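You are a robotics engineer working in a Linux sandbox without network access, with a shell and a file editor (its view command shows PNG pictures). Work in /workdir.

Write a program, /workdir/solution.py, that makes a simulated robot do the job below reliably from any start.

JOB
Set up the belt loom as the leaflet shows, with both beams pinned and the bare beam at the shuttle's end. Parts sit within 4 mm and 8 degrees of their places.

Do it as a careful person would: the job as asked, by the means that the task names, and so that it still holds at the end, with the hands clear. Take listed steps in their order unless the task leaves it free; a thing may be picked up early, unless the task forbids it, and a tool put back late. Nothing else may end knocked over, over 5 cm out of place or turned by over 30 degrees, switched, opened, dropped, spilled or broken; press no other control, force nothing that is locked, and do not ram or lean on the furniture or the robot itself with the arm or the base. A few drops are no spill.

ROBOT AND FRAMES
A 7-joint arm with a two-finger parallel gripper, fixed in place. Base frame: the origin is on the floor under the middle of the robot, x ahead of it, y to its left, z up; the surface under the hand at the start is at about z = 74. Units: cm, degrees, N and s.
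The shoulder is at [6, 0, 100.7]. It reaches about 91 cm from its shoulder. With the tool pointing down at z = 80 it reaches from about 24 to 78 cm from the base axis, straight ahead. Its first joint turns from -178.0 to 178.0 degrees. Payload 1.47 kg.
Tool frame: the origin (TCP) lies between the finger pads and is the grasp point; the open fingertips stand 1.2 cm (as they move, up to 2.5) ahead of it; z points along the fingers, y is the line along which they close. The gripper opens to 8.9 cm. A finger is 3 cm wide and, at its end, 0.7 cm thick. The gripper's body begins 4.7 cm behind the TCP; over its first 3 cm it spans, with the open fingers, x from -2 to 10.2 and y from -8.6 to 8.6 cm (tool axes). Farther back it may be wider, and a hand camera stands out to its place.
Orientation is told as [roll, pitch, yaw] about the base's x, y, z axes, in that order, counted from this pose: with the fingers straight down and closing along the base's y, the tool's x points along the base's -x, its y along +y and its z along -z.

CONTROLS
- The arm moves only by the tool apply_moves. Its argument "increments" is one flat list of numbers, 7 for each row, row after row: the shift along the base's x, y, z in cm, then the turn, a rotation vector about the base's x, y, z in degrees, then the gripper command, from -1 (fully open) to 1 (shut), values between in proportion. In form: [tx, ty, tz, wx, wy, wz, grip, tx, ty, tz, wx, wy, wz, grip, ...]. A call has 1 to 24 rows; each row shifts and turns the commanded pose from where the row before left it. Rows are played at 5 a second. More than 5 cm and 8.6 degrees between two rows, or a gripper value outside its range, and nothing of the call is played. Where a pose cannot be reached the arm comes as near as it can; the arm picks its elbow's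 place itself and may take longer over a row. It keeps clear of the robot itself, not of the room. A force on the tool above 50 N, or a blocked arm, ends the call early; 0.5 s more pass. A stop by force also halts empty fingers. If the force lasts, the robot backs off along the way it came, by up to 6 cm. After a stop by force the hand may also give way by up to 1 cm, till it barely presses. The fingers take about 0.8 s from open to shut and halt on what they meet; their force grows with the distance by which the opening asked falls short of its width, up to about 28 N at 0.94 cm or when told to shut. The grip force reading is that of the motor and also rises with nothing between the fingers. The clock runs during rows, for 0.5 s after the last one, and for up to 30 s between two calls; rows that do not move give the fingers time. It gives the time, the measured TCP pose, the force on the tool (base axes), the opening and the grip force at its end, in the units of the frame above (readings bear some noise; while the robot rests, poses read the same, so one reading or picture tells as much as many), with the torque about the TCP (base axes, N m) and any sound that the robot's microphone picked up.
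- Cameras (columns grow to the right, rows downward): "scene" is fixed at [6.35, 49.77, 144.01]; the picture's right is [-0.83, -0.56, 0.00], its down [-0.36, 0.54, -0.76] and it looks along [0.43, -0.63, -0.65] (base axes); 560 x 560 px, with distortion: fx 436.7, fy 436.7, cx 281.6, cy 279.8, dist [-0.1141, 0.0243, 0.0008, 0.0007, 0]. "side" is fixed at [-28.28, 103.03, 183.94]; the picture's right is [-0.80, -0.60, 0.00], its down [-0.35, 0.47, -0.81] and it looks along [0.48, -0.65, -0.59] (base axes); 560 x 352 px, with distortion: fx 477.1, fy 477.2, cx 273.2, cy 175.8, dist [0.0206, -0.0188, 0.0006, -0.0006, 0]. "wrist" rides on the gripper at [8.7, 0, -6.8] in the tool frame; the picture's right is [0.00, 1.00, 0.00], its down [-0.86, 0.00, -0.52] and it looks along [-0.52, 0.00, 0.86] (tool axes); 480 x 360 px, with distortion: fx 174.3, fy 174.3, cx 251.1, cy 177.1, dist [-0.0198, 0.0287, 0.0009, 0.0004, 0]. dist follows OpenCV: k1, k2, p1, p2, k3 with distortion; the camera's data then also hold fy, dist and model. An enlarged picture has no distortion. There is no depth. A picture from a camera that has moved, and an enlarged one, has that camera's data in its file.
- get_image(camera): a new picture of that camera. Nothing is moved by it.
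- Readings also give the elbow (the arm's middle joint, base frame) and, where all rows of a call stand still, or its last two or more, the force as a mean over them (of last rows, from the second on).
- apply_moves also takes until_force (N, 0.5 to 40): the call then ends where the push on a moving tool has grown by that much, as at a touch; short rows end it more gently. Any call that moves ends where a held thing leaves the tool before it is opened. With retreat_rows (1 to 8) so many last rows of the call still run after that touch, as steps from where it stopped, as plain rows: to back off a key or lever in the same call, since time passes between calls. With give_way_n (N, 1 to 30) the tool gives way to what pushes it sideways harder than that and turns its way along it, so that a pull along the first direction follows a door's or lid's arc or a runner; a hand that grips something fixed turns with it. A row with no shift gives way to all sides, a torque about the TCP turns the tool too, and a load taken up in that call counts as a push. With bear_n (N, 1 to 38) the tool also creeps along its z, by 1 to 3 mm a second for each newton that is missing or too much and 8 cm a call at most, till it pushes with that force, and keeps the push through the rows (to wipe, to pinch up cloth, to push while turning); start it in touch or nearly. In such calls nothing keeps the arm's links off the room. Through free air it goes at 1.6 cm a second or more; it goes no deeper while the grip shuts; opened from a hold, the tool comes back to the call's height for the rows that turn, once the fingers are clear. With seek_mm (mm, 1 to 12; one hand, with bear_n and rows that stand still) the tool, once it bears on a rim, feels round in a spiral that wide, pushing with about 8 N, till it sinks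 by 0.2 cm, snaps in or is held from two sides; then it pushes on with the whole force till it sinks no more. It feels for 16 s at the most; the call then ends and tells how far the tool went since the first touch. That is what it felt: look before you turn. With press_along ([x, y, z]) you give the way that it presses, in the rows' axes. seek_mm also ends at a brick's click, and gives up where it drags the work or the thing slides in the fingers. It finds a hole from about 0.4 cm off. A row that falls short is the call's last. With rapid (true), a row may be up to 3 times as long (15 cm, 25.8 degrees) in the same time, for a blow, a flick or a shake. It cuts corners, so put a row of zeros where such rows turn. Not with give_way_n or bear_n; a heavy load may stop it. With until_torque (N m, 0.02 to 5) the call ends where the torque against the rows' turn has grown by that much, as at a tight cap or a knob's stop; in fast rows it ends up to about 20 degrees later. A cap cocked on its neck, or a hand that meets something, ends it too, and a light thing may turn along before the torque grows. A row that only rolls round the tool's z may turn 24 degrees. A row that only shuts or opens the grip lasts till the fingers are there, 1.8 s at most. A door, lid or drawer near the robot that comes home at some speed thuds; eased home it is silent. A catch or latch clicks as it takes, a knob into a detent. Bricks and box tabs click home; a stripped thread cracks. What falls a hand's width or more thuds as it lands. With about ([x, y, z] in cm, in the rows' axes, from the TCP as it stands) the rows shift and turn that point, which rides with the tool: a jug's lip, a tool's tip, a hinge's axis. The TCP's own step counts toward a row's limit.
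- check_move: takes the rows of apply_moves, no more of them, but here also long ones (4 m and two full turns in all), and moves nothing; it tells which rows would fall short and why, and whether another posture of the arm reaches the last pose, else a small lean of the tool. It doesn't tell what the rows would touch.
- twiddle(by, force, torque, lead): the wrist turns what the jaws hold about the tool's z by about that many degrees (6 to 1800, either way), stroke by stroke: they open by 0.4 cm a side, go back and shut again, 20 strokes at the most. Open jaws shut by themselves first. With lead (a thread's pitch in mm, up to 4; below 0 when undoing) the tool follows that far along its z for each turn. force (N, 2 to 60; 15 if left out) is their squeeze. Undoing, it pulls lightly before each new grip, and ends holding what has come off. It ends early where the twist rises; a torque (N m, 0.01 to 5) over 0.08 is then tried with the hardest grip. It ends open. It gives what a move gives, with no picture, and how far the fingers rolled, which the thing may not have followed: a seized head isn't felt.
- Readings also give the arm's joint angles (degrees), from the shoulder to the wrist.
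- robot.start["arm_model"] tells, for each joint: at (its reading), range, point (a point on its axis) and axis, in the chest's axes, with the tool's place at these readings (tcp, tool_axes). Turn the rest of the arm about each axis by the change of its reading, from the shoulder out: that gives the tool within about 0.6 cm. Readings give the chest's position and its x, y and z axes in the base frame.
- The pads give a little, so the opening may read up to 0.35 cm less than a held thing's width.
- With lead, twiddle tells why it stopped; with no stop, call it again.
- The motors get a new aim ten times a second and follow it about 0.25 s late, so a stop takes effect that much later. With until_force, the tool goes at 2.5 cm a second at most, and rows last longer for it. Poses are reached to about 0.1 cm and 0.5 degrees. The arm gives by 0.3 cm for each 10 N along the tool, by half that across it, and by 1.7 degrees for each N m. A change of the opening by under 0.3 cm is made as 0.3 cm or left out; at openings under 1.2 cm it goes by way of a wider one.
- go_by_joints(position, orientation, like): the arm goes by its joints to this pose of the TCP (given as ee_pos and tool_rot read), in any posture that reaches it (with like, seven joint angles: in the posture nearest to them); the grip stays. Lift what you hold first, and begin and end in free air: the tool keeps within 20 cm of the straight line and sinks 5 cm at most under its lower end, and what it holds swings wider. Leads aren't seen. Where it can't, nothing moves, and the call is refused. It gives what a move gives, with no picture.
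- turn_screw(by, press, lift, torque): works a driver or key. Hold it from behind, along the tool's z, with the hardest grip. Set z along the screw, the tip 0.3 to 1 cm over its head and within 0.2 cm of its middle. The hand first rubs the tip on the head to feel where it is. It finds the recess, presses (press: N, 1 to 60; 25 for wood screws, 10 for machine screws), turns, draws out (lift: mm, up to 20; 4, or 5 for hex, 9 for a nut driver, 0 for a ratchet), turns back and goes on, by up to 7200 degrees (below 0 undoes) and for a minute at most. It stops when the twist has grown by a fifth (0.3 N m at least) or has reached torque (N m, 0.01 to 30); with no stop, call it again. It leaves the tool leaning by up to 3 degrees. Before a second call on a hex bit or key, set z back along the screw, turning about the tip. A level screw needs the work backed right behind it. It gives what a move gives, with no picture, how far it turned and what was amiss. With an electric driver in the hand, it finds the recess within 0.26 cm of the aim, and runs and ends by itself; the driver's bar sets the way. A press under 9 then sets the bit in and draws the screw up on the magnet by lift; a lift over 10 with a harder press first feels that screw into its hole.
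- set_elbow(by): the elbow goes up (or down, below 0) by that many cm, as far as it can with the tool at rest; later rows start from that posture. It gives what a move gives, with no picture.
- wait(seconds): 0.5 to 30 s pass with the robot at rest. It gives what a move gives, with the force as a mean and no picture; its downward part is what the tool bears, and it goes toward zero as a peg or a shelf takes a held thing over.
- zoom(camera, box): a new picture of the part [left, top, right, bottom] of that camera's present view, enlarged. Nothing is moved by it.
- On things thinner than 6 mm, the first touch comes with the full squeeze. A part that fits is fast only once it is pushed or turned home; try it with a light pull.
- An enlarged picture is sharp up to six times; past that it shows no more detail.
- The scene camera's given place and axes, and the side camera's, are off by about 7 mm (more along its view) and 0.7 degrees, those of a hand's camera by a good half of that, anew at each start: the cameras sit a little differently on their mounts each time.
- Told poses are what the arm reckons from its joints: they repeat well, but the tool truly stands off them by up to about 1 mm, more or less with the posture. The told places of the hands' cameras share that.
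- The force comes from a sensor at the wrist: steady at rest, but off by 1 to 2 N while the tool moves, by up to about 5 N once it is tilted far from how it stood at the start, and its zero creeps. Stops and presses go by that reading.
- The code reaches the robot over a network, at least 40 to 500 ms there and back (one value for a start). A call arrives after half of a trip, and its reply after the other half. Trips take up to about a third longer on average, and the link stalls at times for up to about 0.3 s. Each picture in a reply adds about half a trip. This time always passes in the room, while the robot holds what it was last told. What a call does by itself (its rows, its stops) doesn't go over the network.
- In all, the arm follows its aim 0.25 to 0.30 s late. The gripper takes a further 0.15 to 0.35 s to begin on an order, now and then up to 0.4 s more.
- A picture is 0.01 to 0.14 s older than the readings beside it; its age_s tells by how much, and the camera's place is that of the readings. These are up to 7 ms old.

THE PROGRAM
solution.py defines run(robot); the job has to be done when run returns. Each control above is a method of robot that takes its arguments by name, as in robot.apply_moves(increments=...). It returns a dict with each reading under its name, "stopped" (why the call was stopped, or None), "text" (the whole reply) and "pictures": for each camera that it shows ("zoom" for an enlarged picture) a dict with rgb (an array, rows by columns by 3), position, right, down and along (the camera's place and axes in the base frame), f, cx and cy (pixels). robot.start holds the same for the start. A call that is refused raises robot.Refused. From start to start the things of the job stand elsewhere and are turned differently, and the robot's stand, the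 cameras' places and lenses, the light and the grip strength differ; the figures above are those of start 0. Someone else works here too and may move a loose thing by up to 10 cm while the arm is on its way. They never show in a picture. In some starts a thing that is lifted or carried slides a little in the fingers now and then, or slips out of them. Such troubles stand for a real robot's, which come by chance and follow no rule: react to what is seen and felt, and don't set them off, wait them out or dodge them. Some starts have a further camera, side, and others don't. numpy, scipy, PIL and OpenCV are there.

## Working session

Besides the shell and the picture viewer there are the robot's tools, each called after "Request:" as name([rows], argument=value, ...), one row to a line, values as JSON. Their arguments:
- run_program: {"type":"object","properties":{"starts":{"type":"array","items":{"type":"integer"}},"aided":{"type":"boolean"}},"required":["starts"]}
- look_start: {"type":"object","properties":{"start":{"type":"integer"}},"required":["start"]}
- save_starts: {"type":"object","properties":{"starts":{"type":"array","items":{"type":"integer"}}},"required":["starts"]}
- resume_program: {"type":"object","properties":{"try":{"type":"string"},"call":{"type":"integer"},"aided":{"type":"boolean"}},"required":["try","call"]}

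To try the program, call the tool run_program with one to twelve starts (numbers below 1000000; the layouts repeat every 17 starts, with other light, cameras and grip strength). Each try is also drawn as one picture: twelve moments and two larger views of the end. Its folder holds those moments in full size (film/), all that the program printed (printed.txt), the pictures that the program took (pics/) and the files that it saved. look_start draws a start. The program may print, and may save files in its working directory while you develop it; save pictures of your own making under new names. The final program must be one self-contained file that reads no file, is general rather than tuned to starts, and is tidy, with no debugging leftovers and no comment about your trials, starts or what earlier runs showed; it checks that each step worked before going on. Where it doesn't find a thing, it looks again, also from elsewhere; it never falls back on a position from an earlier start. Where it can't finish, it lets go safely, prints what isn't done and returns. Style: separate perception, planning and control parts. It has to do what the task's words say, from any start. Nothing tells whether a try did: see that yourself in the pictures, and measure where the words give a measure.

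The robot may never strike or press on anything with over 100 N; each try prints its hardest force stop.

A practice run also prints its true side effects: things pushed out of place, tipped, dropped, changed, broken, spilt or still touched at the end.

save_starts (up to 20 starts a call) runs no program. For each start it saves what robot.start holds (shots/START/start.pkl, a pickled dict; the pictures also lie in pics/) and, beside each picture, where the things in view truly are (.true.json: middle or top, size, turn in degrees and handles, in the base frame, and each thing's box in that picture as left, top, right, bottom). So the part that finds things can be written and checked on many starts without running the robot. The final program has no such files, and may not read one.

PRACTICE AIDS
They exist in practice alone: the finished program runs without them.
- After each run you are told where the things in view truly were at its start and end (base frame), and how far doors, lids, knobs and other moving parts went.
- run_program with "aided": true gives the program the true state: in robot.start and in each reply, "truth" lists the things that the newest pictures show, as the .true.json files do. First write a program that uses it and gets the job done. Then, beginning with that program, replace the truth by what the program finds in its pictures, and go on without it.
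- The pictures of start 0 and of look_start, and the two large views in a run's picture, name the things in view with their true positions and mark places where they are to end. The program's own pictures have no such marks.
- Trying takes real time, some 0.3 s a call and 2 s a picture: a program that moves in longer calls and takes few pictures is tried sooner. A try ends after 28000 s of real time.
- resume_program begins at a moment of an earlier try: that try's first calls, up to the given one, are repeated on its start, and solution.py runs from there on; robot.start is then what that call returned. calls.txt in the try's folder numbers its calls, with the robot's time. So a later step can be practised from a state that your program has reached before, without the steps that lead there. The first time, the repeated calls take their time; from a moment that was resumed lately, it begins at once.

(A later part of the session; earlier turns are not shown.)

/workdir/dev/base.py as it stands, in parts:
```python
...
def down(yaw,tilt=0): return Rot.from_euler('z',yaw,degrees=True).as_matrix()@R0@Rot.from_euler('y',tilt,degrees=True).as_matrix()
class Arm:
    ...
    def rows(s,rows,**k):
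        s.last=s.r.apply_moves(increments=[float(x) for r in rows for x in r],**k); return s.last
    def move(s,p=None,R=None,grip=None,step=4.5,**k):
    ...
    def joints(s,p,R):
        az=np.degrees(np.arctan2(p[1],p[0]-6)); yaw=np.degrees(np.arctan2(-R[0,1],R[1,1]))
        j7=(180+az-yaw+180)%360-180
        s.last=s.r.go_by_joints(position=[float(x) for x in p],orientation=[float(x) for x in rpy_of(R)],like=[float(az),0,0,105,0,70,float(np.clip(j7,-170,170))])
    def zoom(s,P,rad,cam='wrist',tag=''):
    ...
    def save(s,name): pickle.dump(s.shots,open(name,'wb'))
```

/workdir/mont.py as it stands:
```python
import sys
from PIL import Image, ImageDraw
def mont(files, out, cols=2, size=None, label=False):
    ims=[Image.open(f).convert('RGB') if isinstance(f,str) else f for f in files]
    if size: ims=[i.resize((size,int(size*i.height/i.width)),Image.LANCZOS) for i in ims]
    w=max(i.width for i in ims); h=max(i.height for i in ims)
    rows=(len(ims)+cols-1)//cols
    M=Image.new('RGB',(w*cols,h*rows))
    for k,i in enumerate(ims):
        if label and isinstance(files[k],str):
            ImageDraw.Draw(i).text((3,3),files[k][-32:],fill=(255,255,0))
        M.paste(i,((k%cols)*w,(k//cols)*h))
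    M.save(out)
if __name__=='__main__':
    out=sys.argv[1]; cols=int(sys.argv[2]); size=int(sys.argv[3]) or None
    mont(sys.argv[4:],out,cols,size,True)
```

```bash
cd /workdir; head -24 runs/003_start0/printed.txt | cut -c1-400; ls runs/003_start0; python3 mont.py /tmp/a.png 3 0 runs/003_start0/pics/00[234567]_zoom.png
```

```text
/workdir/runs/003_start0 ['.link', 'solution.py', 'printed.txt', 'pics'] True 3.13.15 (main, Aug  5 2026, 12:25:43) [GCC 15.3.0]
mm 0.076523652
t: 1.1
ee_pos: [35.28, -29.81, 106.56]
tool_rot: [-0.1, -0.1, 0.0]
force: [0.0, 0.3, -0.3]
torque: [-0.05, 0.0, -0.01]
width: 8.88
grip_force: 0.2
joint angles: [-45.1, -12.0, -0.4, 113.5, -0.1, 78.4, 134.6]
elbow: [5.31, 0.69, 130.5]
joints allow a turn about the tool's z of: [40.0, -320.0]
chest position: [-0.0, -0.01, 100.67]
chest axes: [[1.0, 0.0, 0.0], [0.0, 1.0, 0.0], [0.0, 0.0, 1.0]] [] ['stopped', 'text', 't', 'ee_pos', 'tool_rot', 'force', 'torque', 'width', 'grip_force', 'joint angles', 'elbow', "joints allow a turn about the tool's z of", 'chest position', 'chest axes', 'truth', 'pictures']
base t 3.4 [47.3, -14.08, 97.96] [0.0, -0.1, 59.9] F [-0.1, 0.0, 0.0] T [-0.01, 0.0, -0.01] w 8.88 0.0 [-29.3, -6.8, 10.0, 122.3, 1.4, 64.5, 100.1] None
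zoom base [138, 31, 363, 256] 1.59 times; it has an f, cx and cy of its own (358, 480, 3) 277.1 241.0 232.6
zoom hole [293, 103, 376, 186] 4.30 times; it has an f, cx and cy of its own (358, 480, 3) 749.8 -119.3 319.9
zoom hole [169, 160, 239, 230] 5.10 times; it has an f, cx and cy of its own (358, 480, 3) 889.8 481.0 87.7
zoom hole [270, 26, 370, 127] 3.55 times; it has an f, cx and cy of its own (358, 480, 3) 618.6 -5.0 536.5
zoom hole [129, 107, 210, 189] 4.35 times; it has an f, cx and cy of its own (358, 480, 3) 758.2 595.9 306.5
base t 6.5 [49.07, -14.04, 97.93] [0.2, -0.1, 119.8] F [0.1, 0.1, -0.2] T [-0.01, 0.02, 0.0] w 8.88 0.2 [-25.7, -3.4, 7.5, 118.7, 0.4, 64.9, 41.8] None
zoom base [137, 31, 362, 256] 1.59 times; it has an f, cx and cy of its own (358, 480, 3) 277.1 242.5 232.6
zoom hole [250, 167, 318, 235] 5.26 times; it has an f, cx and cy of its own (358, 480, 3) 916.5 66.5 53.2
zoom hole [119, 84, 206, 171] 4.10 times; it has an f, cx and cy of its own (358, 480, 3) 714.6 604.0 383.5
calls.txt
d0.pkl
film
film.png
pics
printed.txt
solution.py
```

View /tmp/a.png

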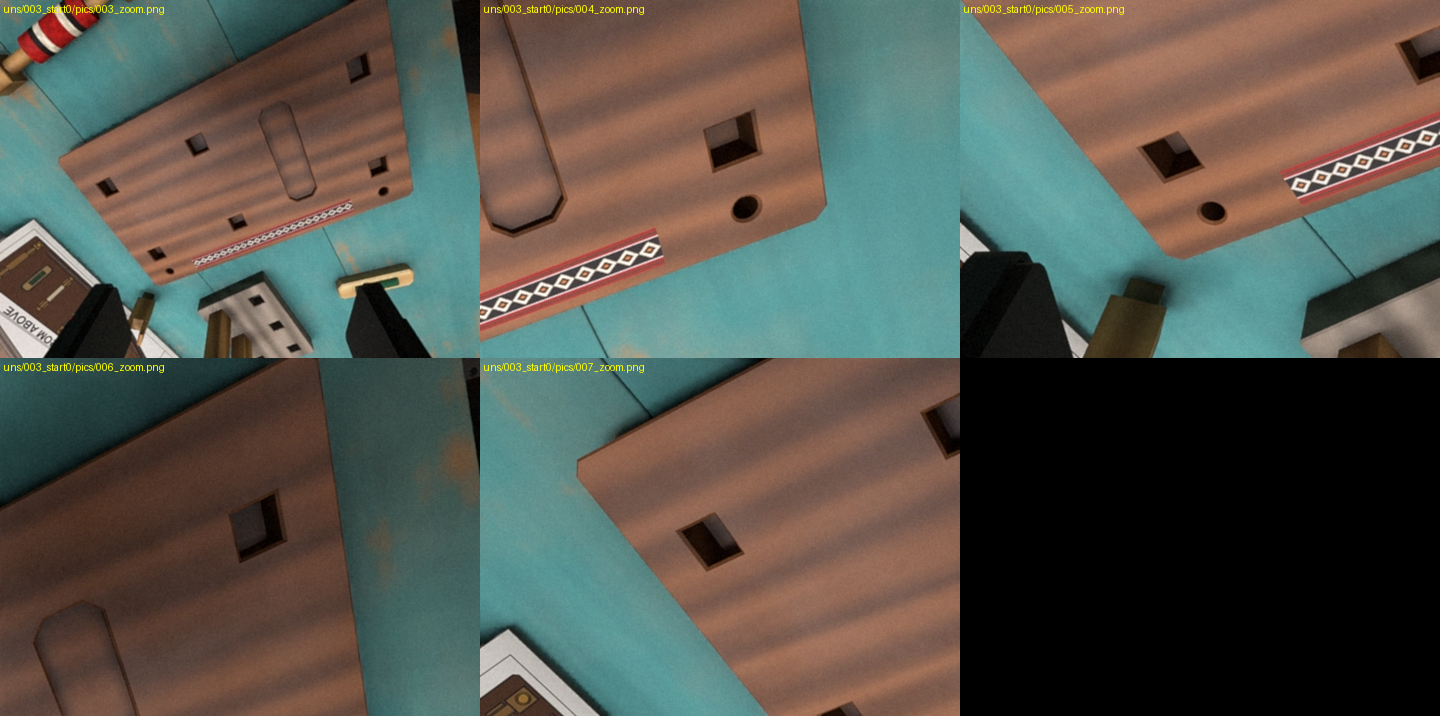

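```bash
cd /workdir && cat dev/base.py > solution.py; sed -i "s/^        print('zoom'.*$//" solution.py dev/base.py; cat >> solution.py <<'EOF'
def look(a,P,yaw,dist,rad,tilt=0,tag='',lean=-.35):
    R=down(yaw,tilt); along=R@np.array([lean,0,np.sqrt(1-lean**2)]); cam=np.array(P)-along*dist
    p=cam-R@np.array([8.7,0,-6.8])
    if a.p[2]<97: a.move([a.p[0],a.p[1],98])
    try: a.joints([p[0],p[1],max(98,p[2])],R)
    except a.r.Refused as e: print('refused',e); return
    if p[2]<98: a.move(p,R)
    a.zoom(P,rad,tag=tag)
def run(robot):
    a=Arm(robot)
    a.move(a.p+[0,0,5])
    for tag,P,rad,dist in (('pins',[43.5,-50,78.5],9,23),('red',[55.1,-31.5,75.2],10,22),('shuttle',[40.2,10.5,75.2],6,21),('short',[43.8,20.3,77.8],4.5,19),('tall',[59.3,9,79],10,25)):
        for yaw in (80,160,230,300):
            look(a,P,yaw+np.degrees(np.arctan2(P[1],P[0]-6)),dist,rad,tag=tag)
    for yaw in (30,270):
        look(a,[67,-37.6,75.2],yaw,22,10,tag='bare')
    # low views of a short post
    for yaw,t in ((67,-35),(247,-10),(337,-35)):
        look(a,[43.8,20.3,77.8],yaw,26,5,tag='shortlow',lean=-.75,tilt=0)
    a.move([a.p[0],a.p[1],100])
    # gripper from the scene camera
    for yaw in (124,214):
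        a.joints([35,8,110],down(yaw))
        for g in (-1,0,0.5,1):
            a.move(grip=g); a.rows([[0]*6+[g]]*3); print(g,a.last['width'],a.last['ee_pos'],a.last['grip_force'])
            a.zoom(a.p+[0,0,7],14,cam='scene',tag='gripper')
    a.save('d1.pkl')
EOF
```

```text
(no output)
```

Request:
run_program(starts=[0], aided=true)

```text
start 0: the program ran to its end; ended at 150 s after 121 calls; force stops 0; side effects: none; picture: runs/004_start0/film.png
truly, at the start (base frame, cm): loom base middle [48.2, -12.5, 75.3], turned 174.0 degrees; short post middle [43.8, 20.3, 77.8], turned 157.0 degrees; short post middle [69.0, 25.5, 77.8], turned -108.0 degrees; short post middle [69.9, -2.7, 77.8], turned 130.0 degrees; short post middle [62.6, 26.9, 77.8], turned 83.0 degrees; tall post middle [61.3, 10.0, 80.8], turned -90.0 degrees; tall post middle [61.3, 4.0, 80.8], turned -90.0 degrees; red warp beam middle [55.1, -31.5, 75.2], turned -93.0 degrees; bare beam middle [67.0, -37.6, 75.2], turned -90.0 degrees; heddle rod middle [42.6, -47.4, 77.9], turned -75.0 degrees; brass pin middle [40.8, -52.0, 78.9], turned -75.0 degrees; brass pin middle [46.6, -50.4, 78.9], turned -75.0 degrees; weaving shuttle middle [40.2, 10.5, 75.2], turned -103.0 degrees; pin rack middle [43.0, -48.8, 75.8], turned -75.0 degrees
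truly, at the end (base frame, cm): loom base middle [48.2, -12.5, 75.3], turned 174.0 degrees; short post middle [43.8, 20.3, 77.8], turned 157.0 degrees; short post middle [69.0, 25.5, 77.8], turned -108.0 degrees; short post middle [69.9, -2.7, 77.8], turned 130.0 degrees; short post middle [62.6, 26.9, 77.8], turned 83.0 degrees; tall post middle [61.3, 10.0, 80.8], turned -90.0 degrees; tall post middle [61.3, 4.0, 80.8], turned -90.0 degrees; red warp beam middle [55.1, -31.5, 75.2], turned -93.0 degrees; bare beam middle [67.0, -37.6, 75.2], turned -90.0 degrees; heddle rod middle [42.6, -47.4, 77.9], turned -75.0 degrees; brass pin middle [40.8, -52.0, 78.9], turned -75.0 degrees; brass pin middle [46.6, -50.4, 78.9], turned -75.0 degrees; weaving shuttle middle [40.2, 10.5, 75.2], turned -103.0 degrees; post rack middle [58.3, 10.0, 75.3], turned -90.0 degrees
refused it found no way there; nothing moved
refused it found no way there; nothing moved
-1 8.88 [35.02, 8.01, 110.02] 0.1
0 4.4 [35.02, 8.01, 110.02] 0.0
0.5 2.21 [35.02, 8.01, 110.02] 0.1
1 0.0 [35.02, 8.01, 110.02] 21.2
-1 8.88 [35.01, 7.99, 110.01] 0.0
0 4.4 [35.01, 7.99, 110.01] 0.0
0.5 2.21 [35.01, 7.99, 110.01] 0.0
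1 0.0 [35.01, 7.99, 110.01] 22.1
```

```bash
cd /workdir; python3 - <<'EOF'
import pickle
from PIL import Image
from mont import mont
d=pickle.load(open('runs/004_start0/d1.pkl','rb'))
print([s['tag'] for s in d])
mont([Image.fromarray(s['pic']['rgb']) for s in d if s['tag'] in('pins','red','shuttle','bare')],'/tmp/a.png',4)
mont([Image.fromarray(s['pic']['rgb']) for s in d if s['tag'] in('short','tall','shortlow')],'/tmp/b.png',4)
import numpy as np
mont([Image.fromarray((255*(s['pic']['rgb']/255)**.6).astype('uint8')) for s in d if s['tag'] in('gripper')],'/tmp/c.png',4,480)
EOF
```

```text
['pins', 'pins', 'pins', 'pins', 'red', 'red', 'red', 'red', 'shuttle', 'shuttle', 'shuttle', 'shuttle', 'short', 'short', 'short', 'short', 'tall', 'tall', 'tall', 'tall', 'shortlow', 'shortlow', 'shortlow', 'gripper', 'gripper', 'gripper', 'gripper', 'gripper', 'gripper', 'gripper', 'gripper']
```

View /tmp/a.png

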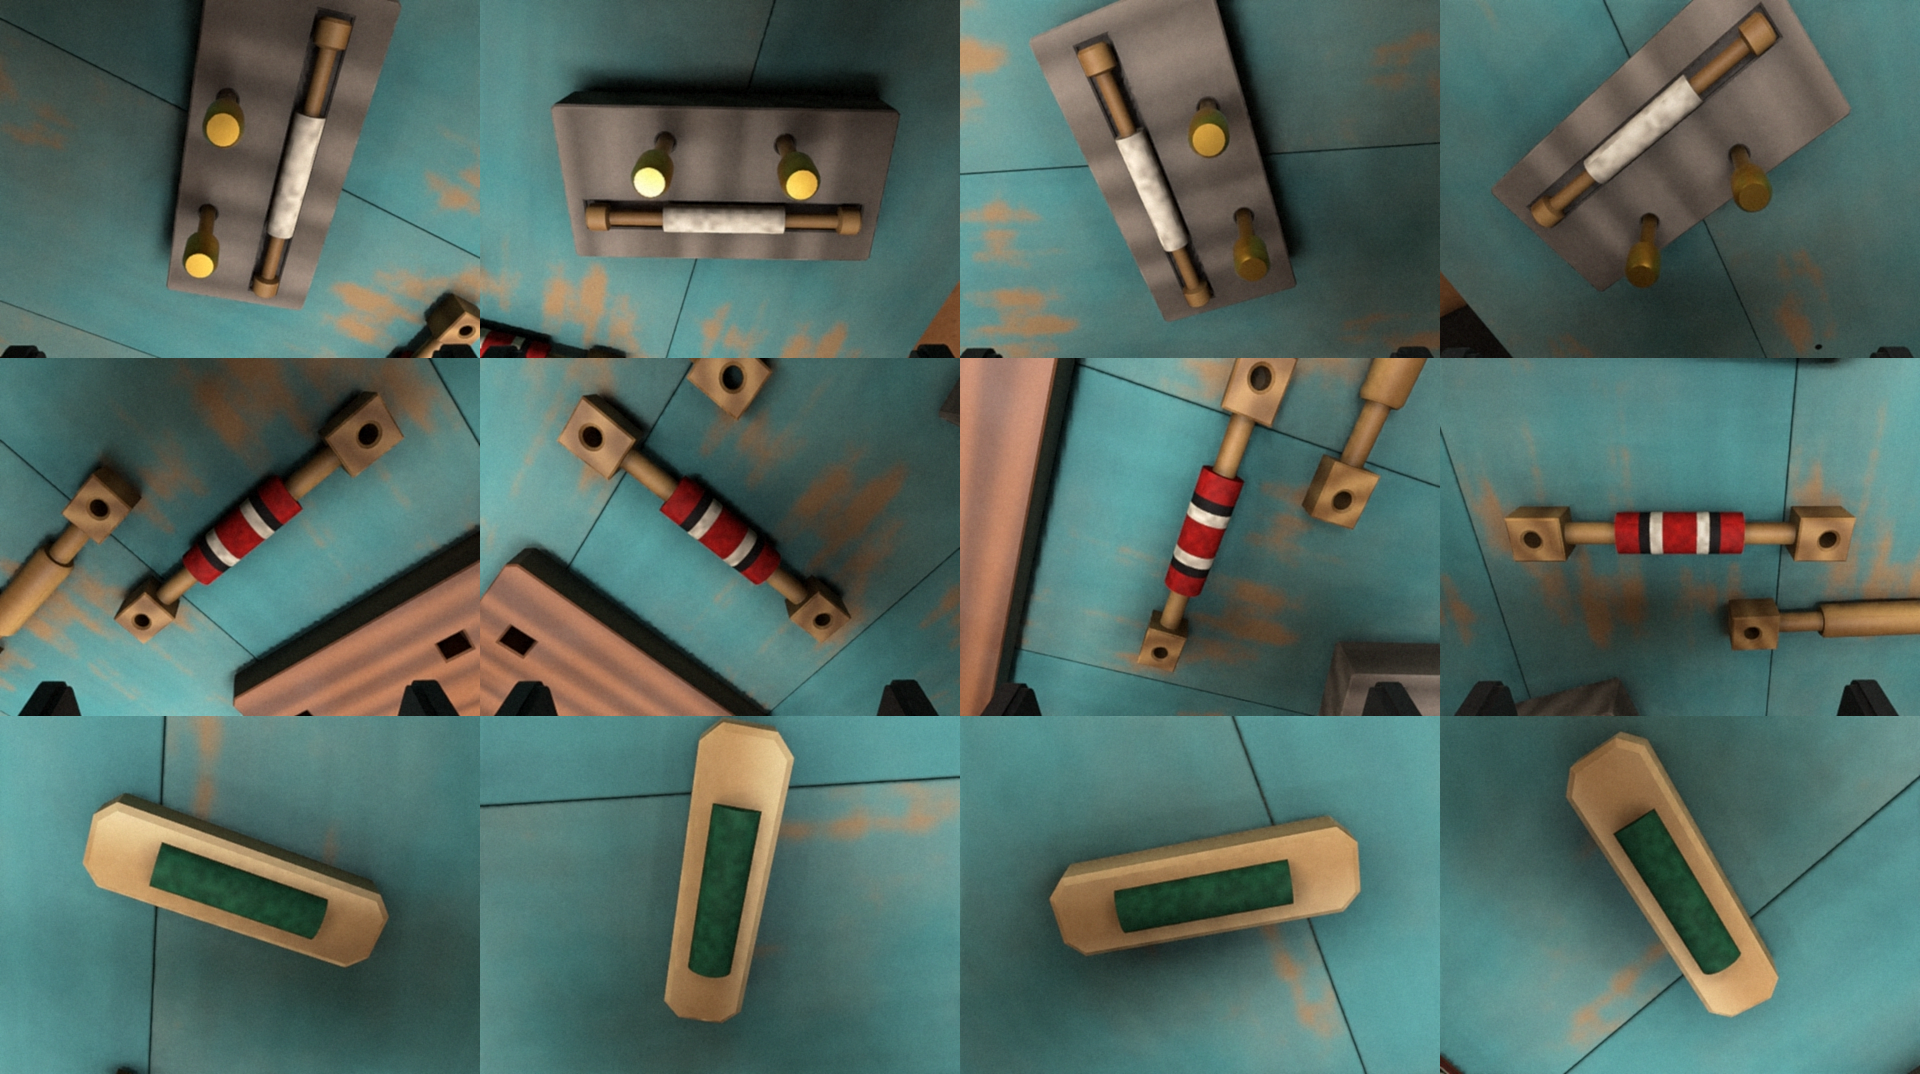

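View /tmp/b.png

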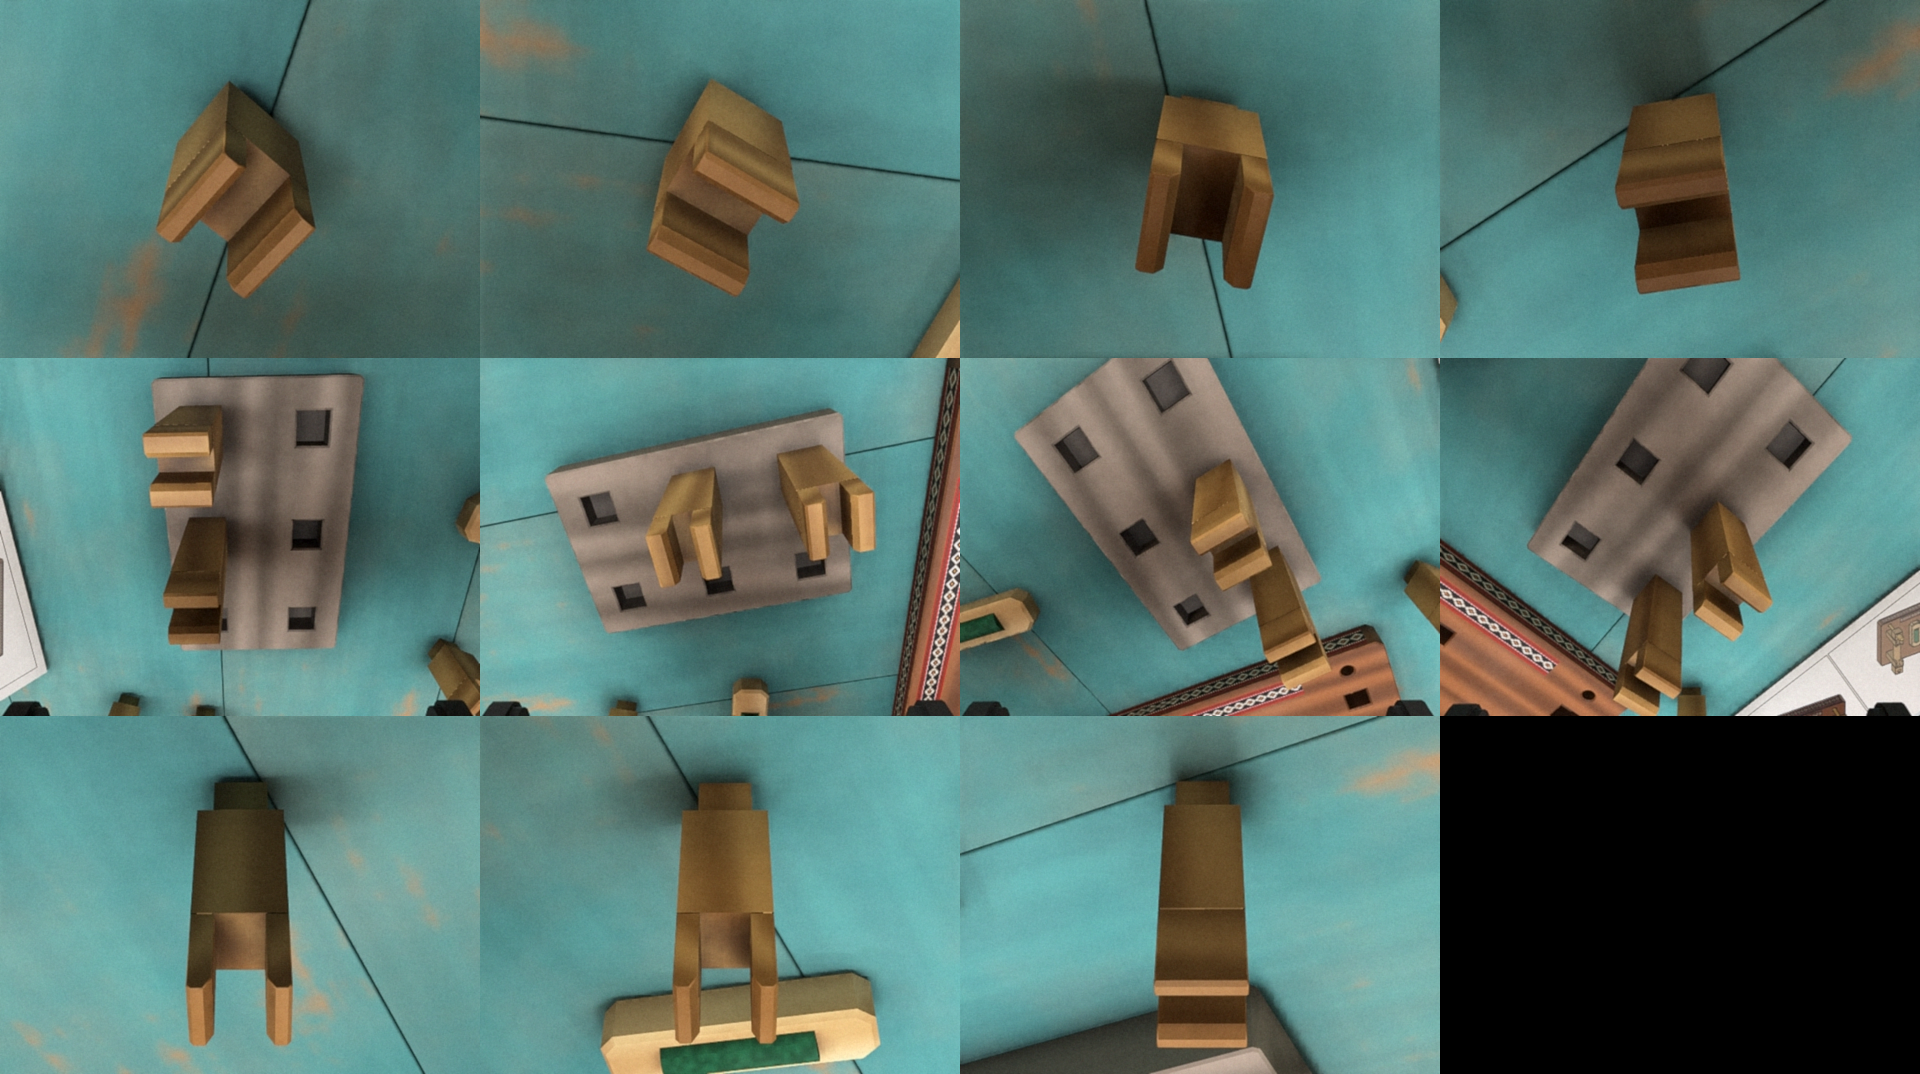

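View /tmp/c.png

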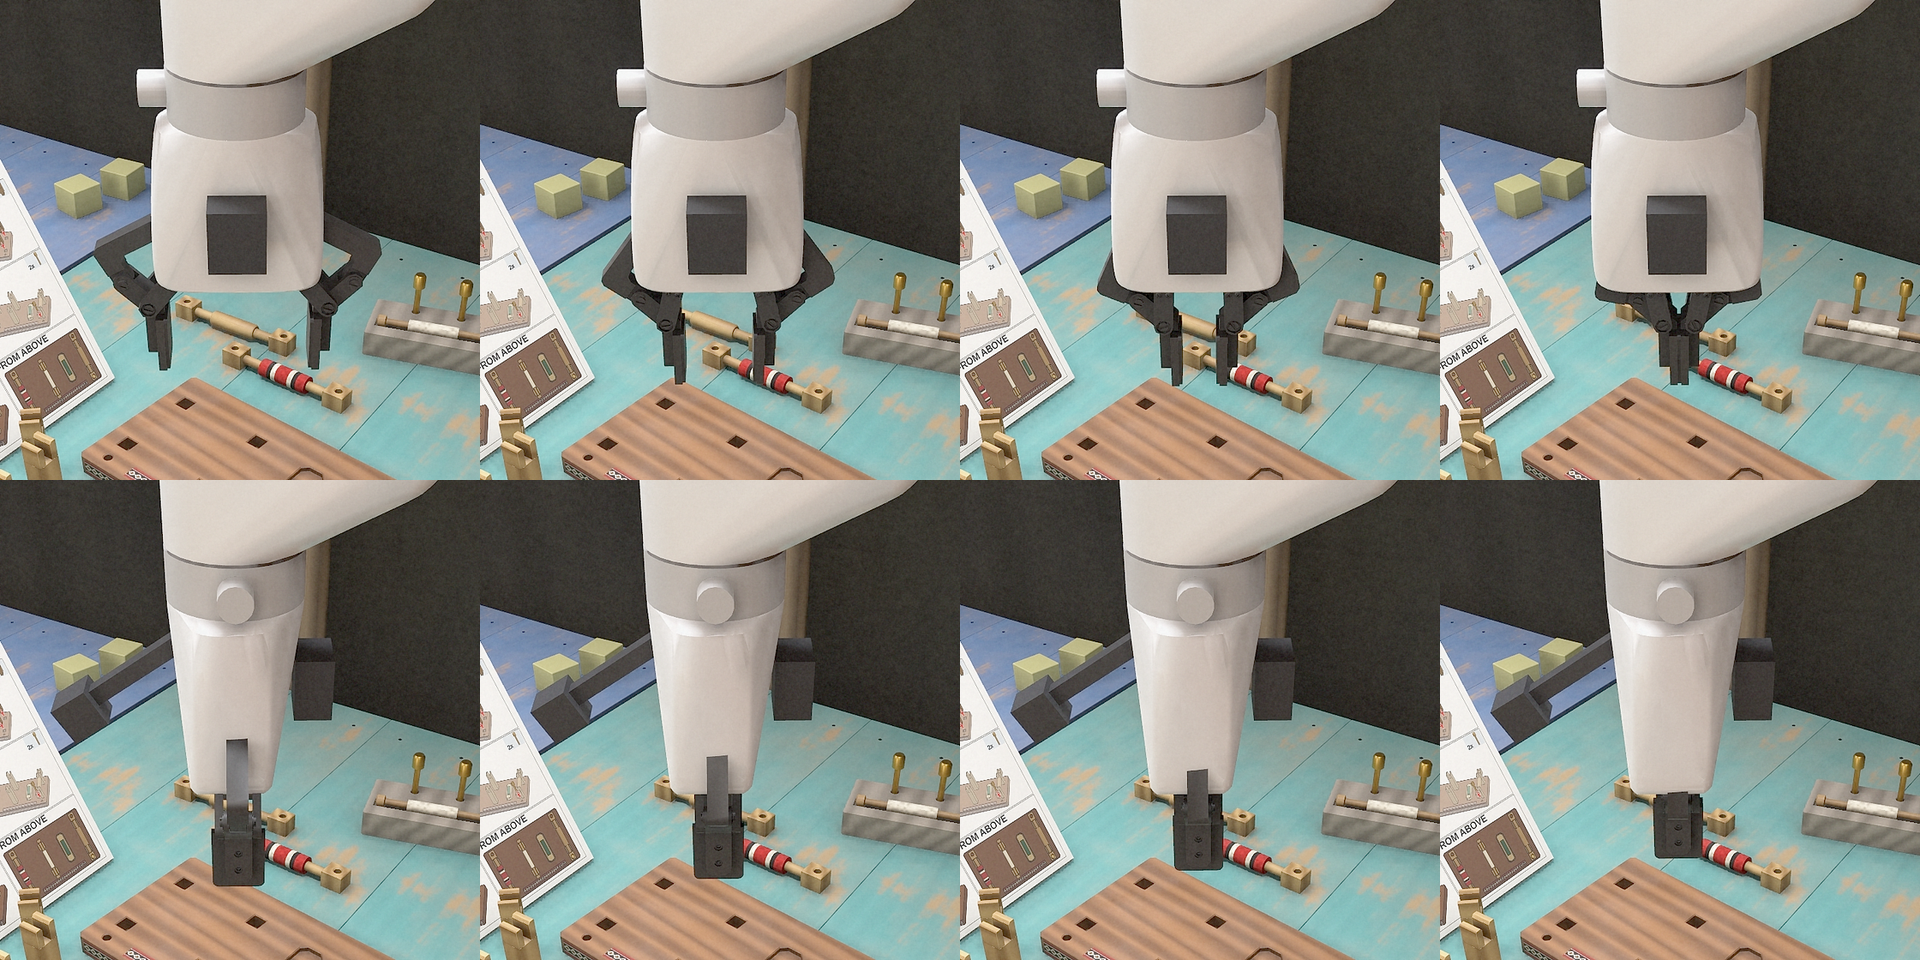

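```bash
cd /workdir && cat > dev/ortho.py <<'EOF'
import numpy as np, cv2, pickle
from PIL import Image, ImageDraw
def proj(c,P):
    q=(P-c['position'])@np.array([c['right'],c['down'],c['along']]).T
    return q[...,:2]/q[...,2:]*c['f']+[c['cx'],c['cy']]
def ortho(c,O,ex,ey,xr,yr,s,step=1):
    xs=np.arange(xr[0],xr[1],1/s); ys=np.arange(yr[1],yr[0],-1/s)
    P=np.array(O)+xs[None,:,None]*np.array(ex)+ys[:,None,None]*np.array(ey)
    u=proj(c,P).astype('f4')
    a=cv2.remap(c['rgb'],u[...,0],u[...,1],cv2.INTER_CUBIC)
    im=Image.fromarray((255*(a/255)**.7).astype('uint8')); d=ImageDraw.Draw(im)
    for x in range(int(np.ceil(xr[0])),int(xr[1])+1,step):
        d.text(((x-xr[0])*s,0),str(x),fill=(255,255,0))
        for y in range(int(np.ceil(yr[0])),int(yr[1])+1,step):
            X,Y=(x-xr[0])*s,(yr[1]-y)*s; d.ellipse([X-1,Y-1,X+1,Y+1],fill=(0,0,255))
    for y in range(int(np.ceil(yr[0])),int(yr[1])+1,step): d.text((0,(yr[1]-y)*s),str(y),fill=(255,255,0))
    return im
def ax(y): y=np.radians(y); return [np.cos(y),np.sin(y),0],[-np.sin(y),np.cos(y),0]
EOF
python3 - <<'EOF'
import sys; sys.path.insert(0,'dev')
from ortho import *; from mont import mont
d0=pickle.load(open('runs/003_start0/d0.pkl','rb')); d=pickle.load(open('runs/004_start0/d1.pkl','rb'))
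ortho(d0[5]['pic'],[48.2,-12.5,76.6],*ax(174),(-18,18),(-11,11),35).save('/tmp/a.png')
g=[s for s in d if s['tag']=='gripper']
ims=[ortho(s['pic'],s['p'],s['R'][:,1 if i<4 else 0],-s['R'][:,2],(-12,12),(-5,22),24) for i,s in enumerate(g) if i in (0,2,7)]
mont(ims,'/tmp/b.png',3)
for s in d0+d:
    for t in s['truth']:
        if t['name'] in('leaflet','post rack'): L=globals().setdefault('LL',{}); L[t['name']]=t
print(L)
EOF
```

```text
{'post rack': {'name': 'post rack', 'centre': [58.3, 10.0, 75.3], 'size': [17.0, 11.0, 2.6], 'yaw': -90.0, 'tilt': 0, 'foot_top_z': [74.0, 76.6]}, 'leaflet': {'name': 'leaflet', 'centre': [83.7, 0.5, 87.3], 'size': [42.0, 19.3, 26.5], 'yaw': -92.0, 'tilt': 0, 'foot_top_z': [74.0, 100.5]}}
```

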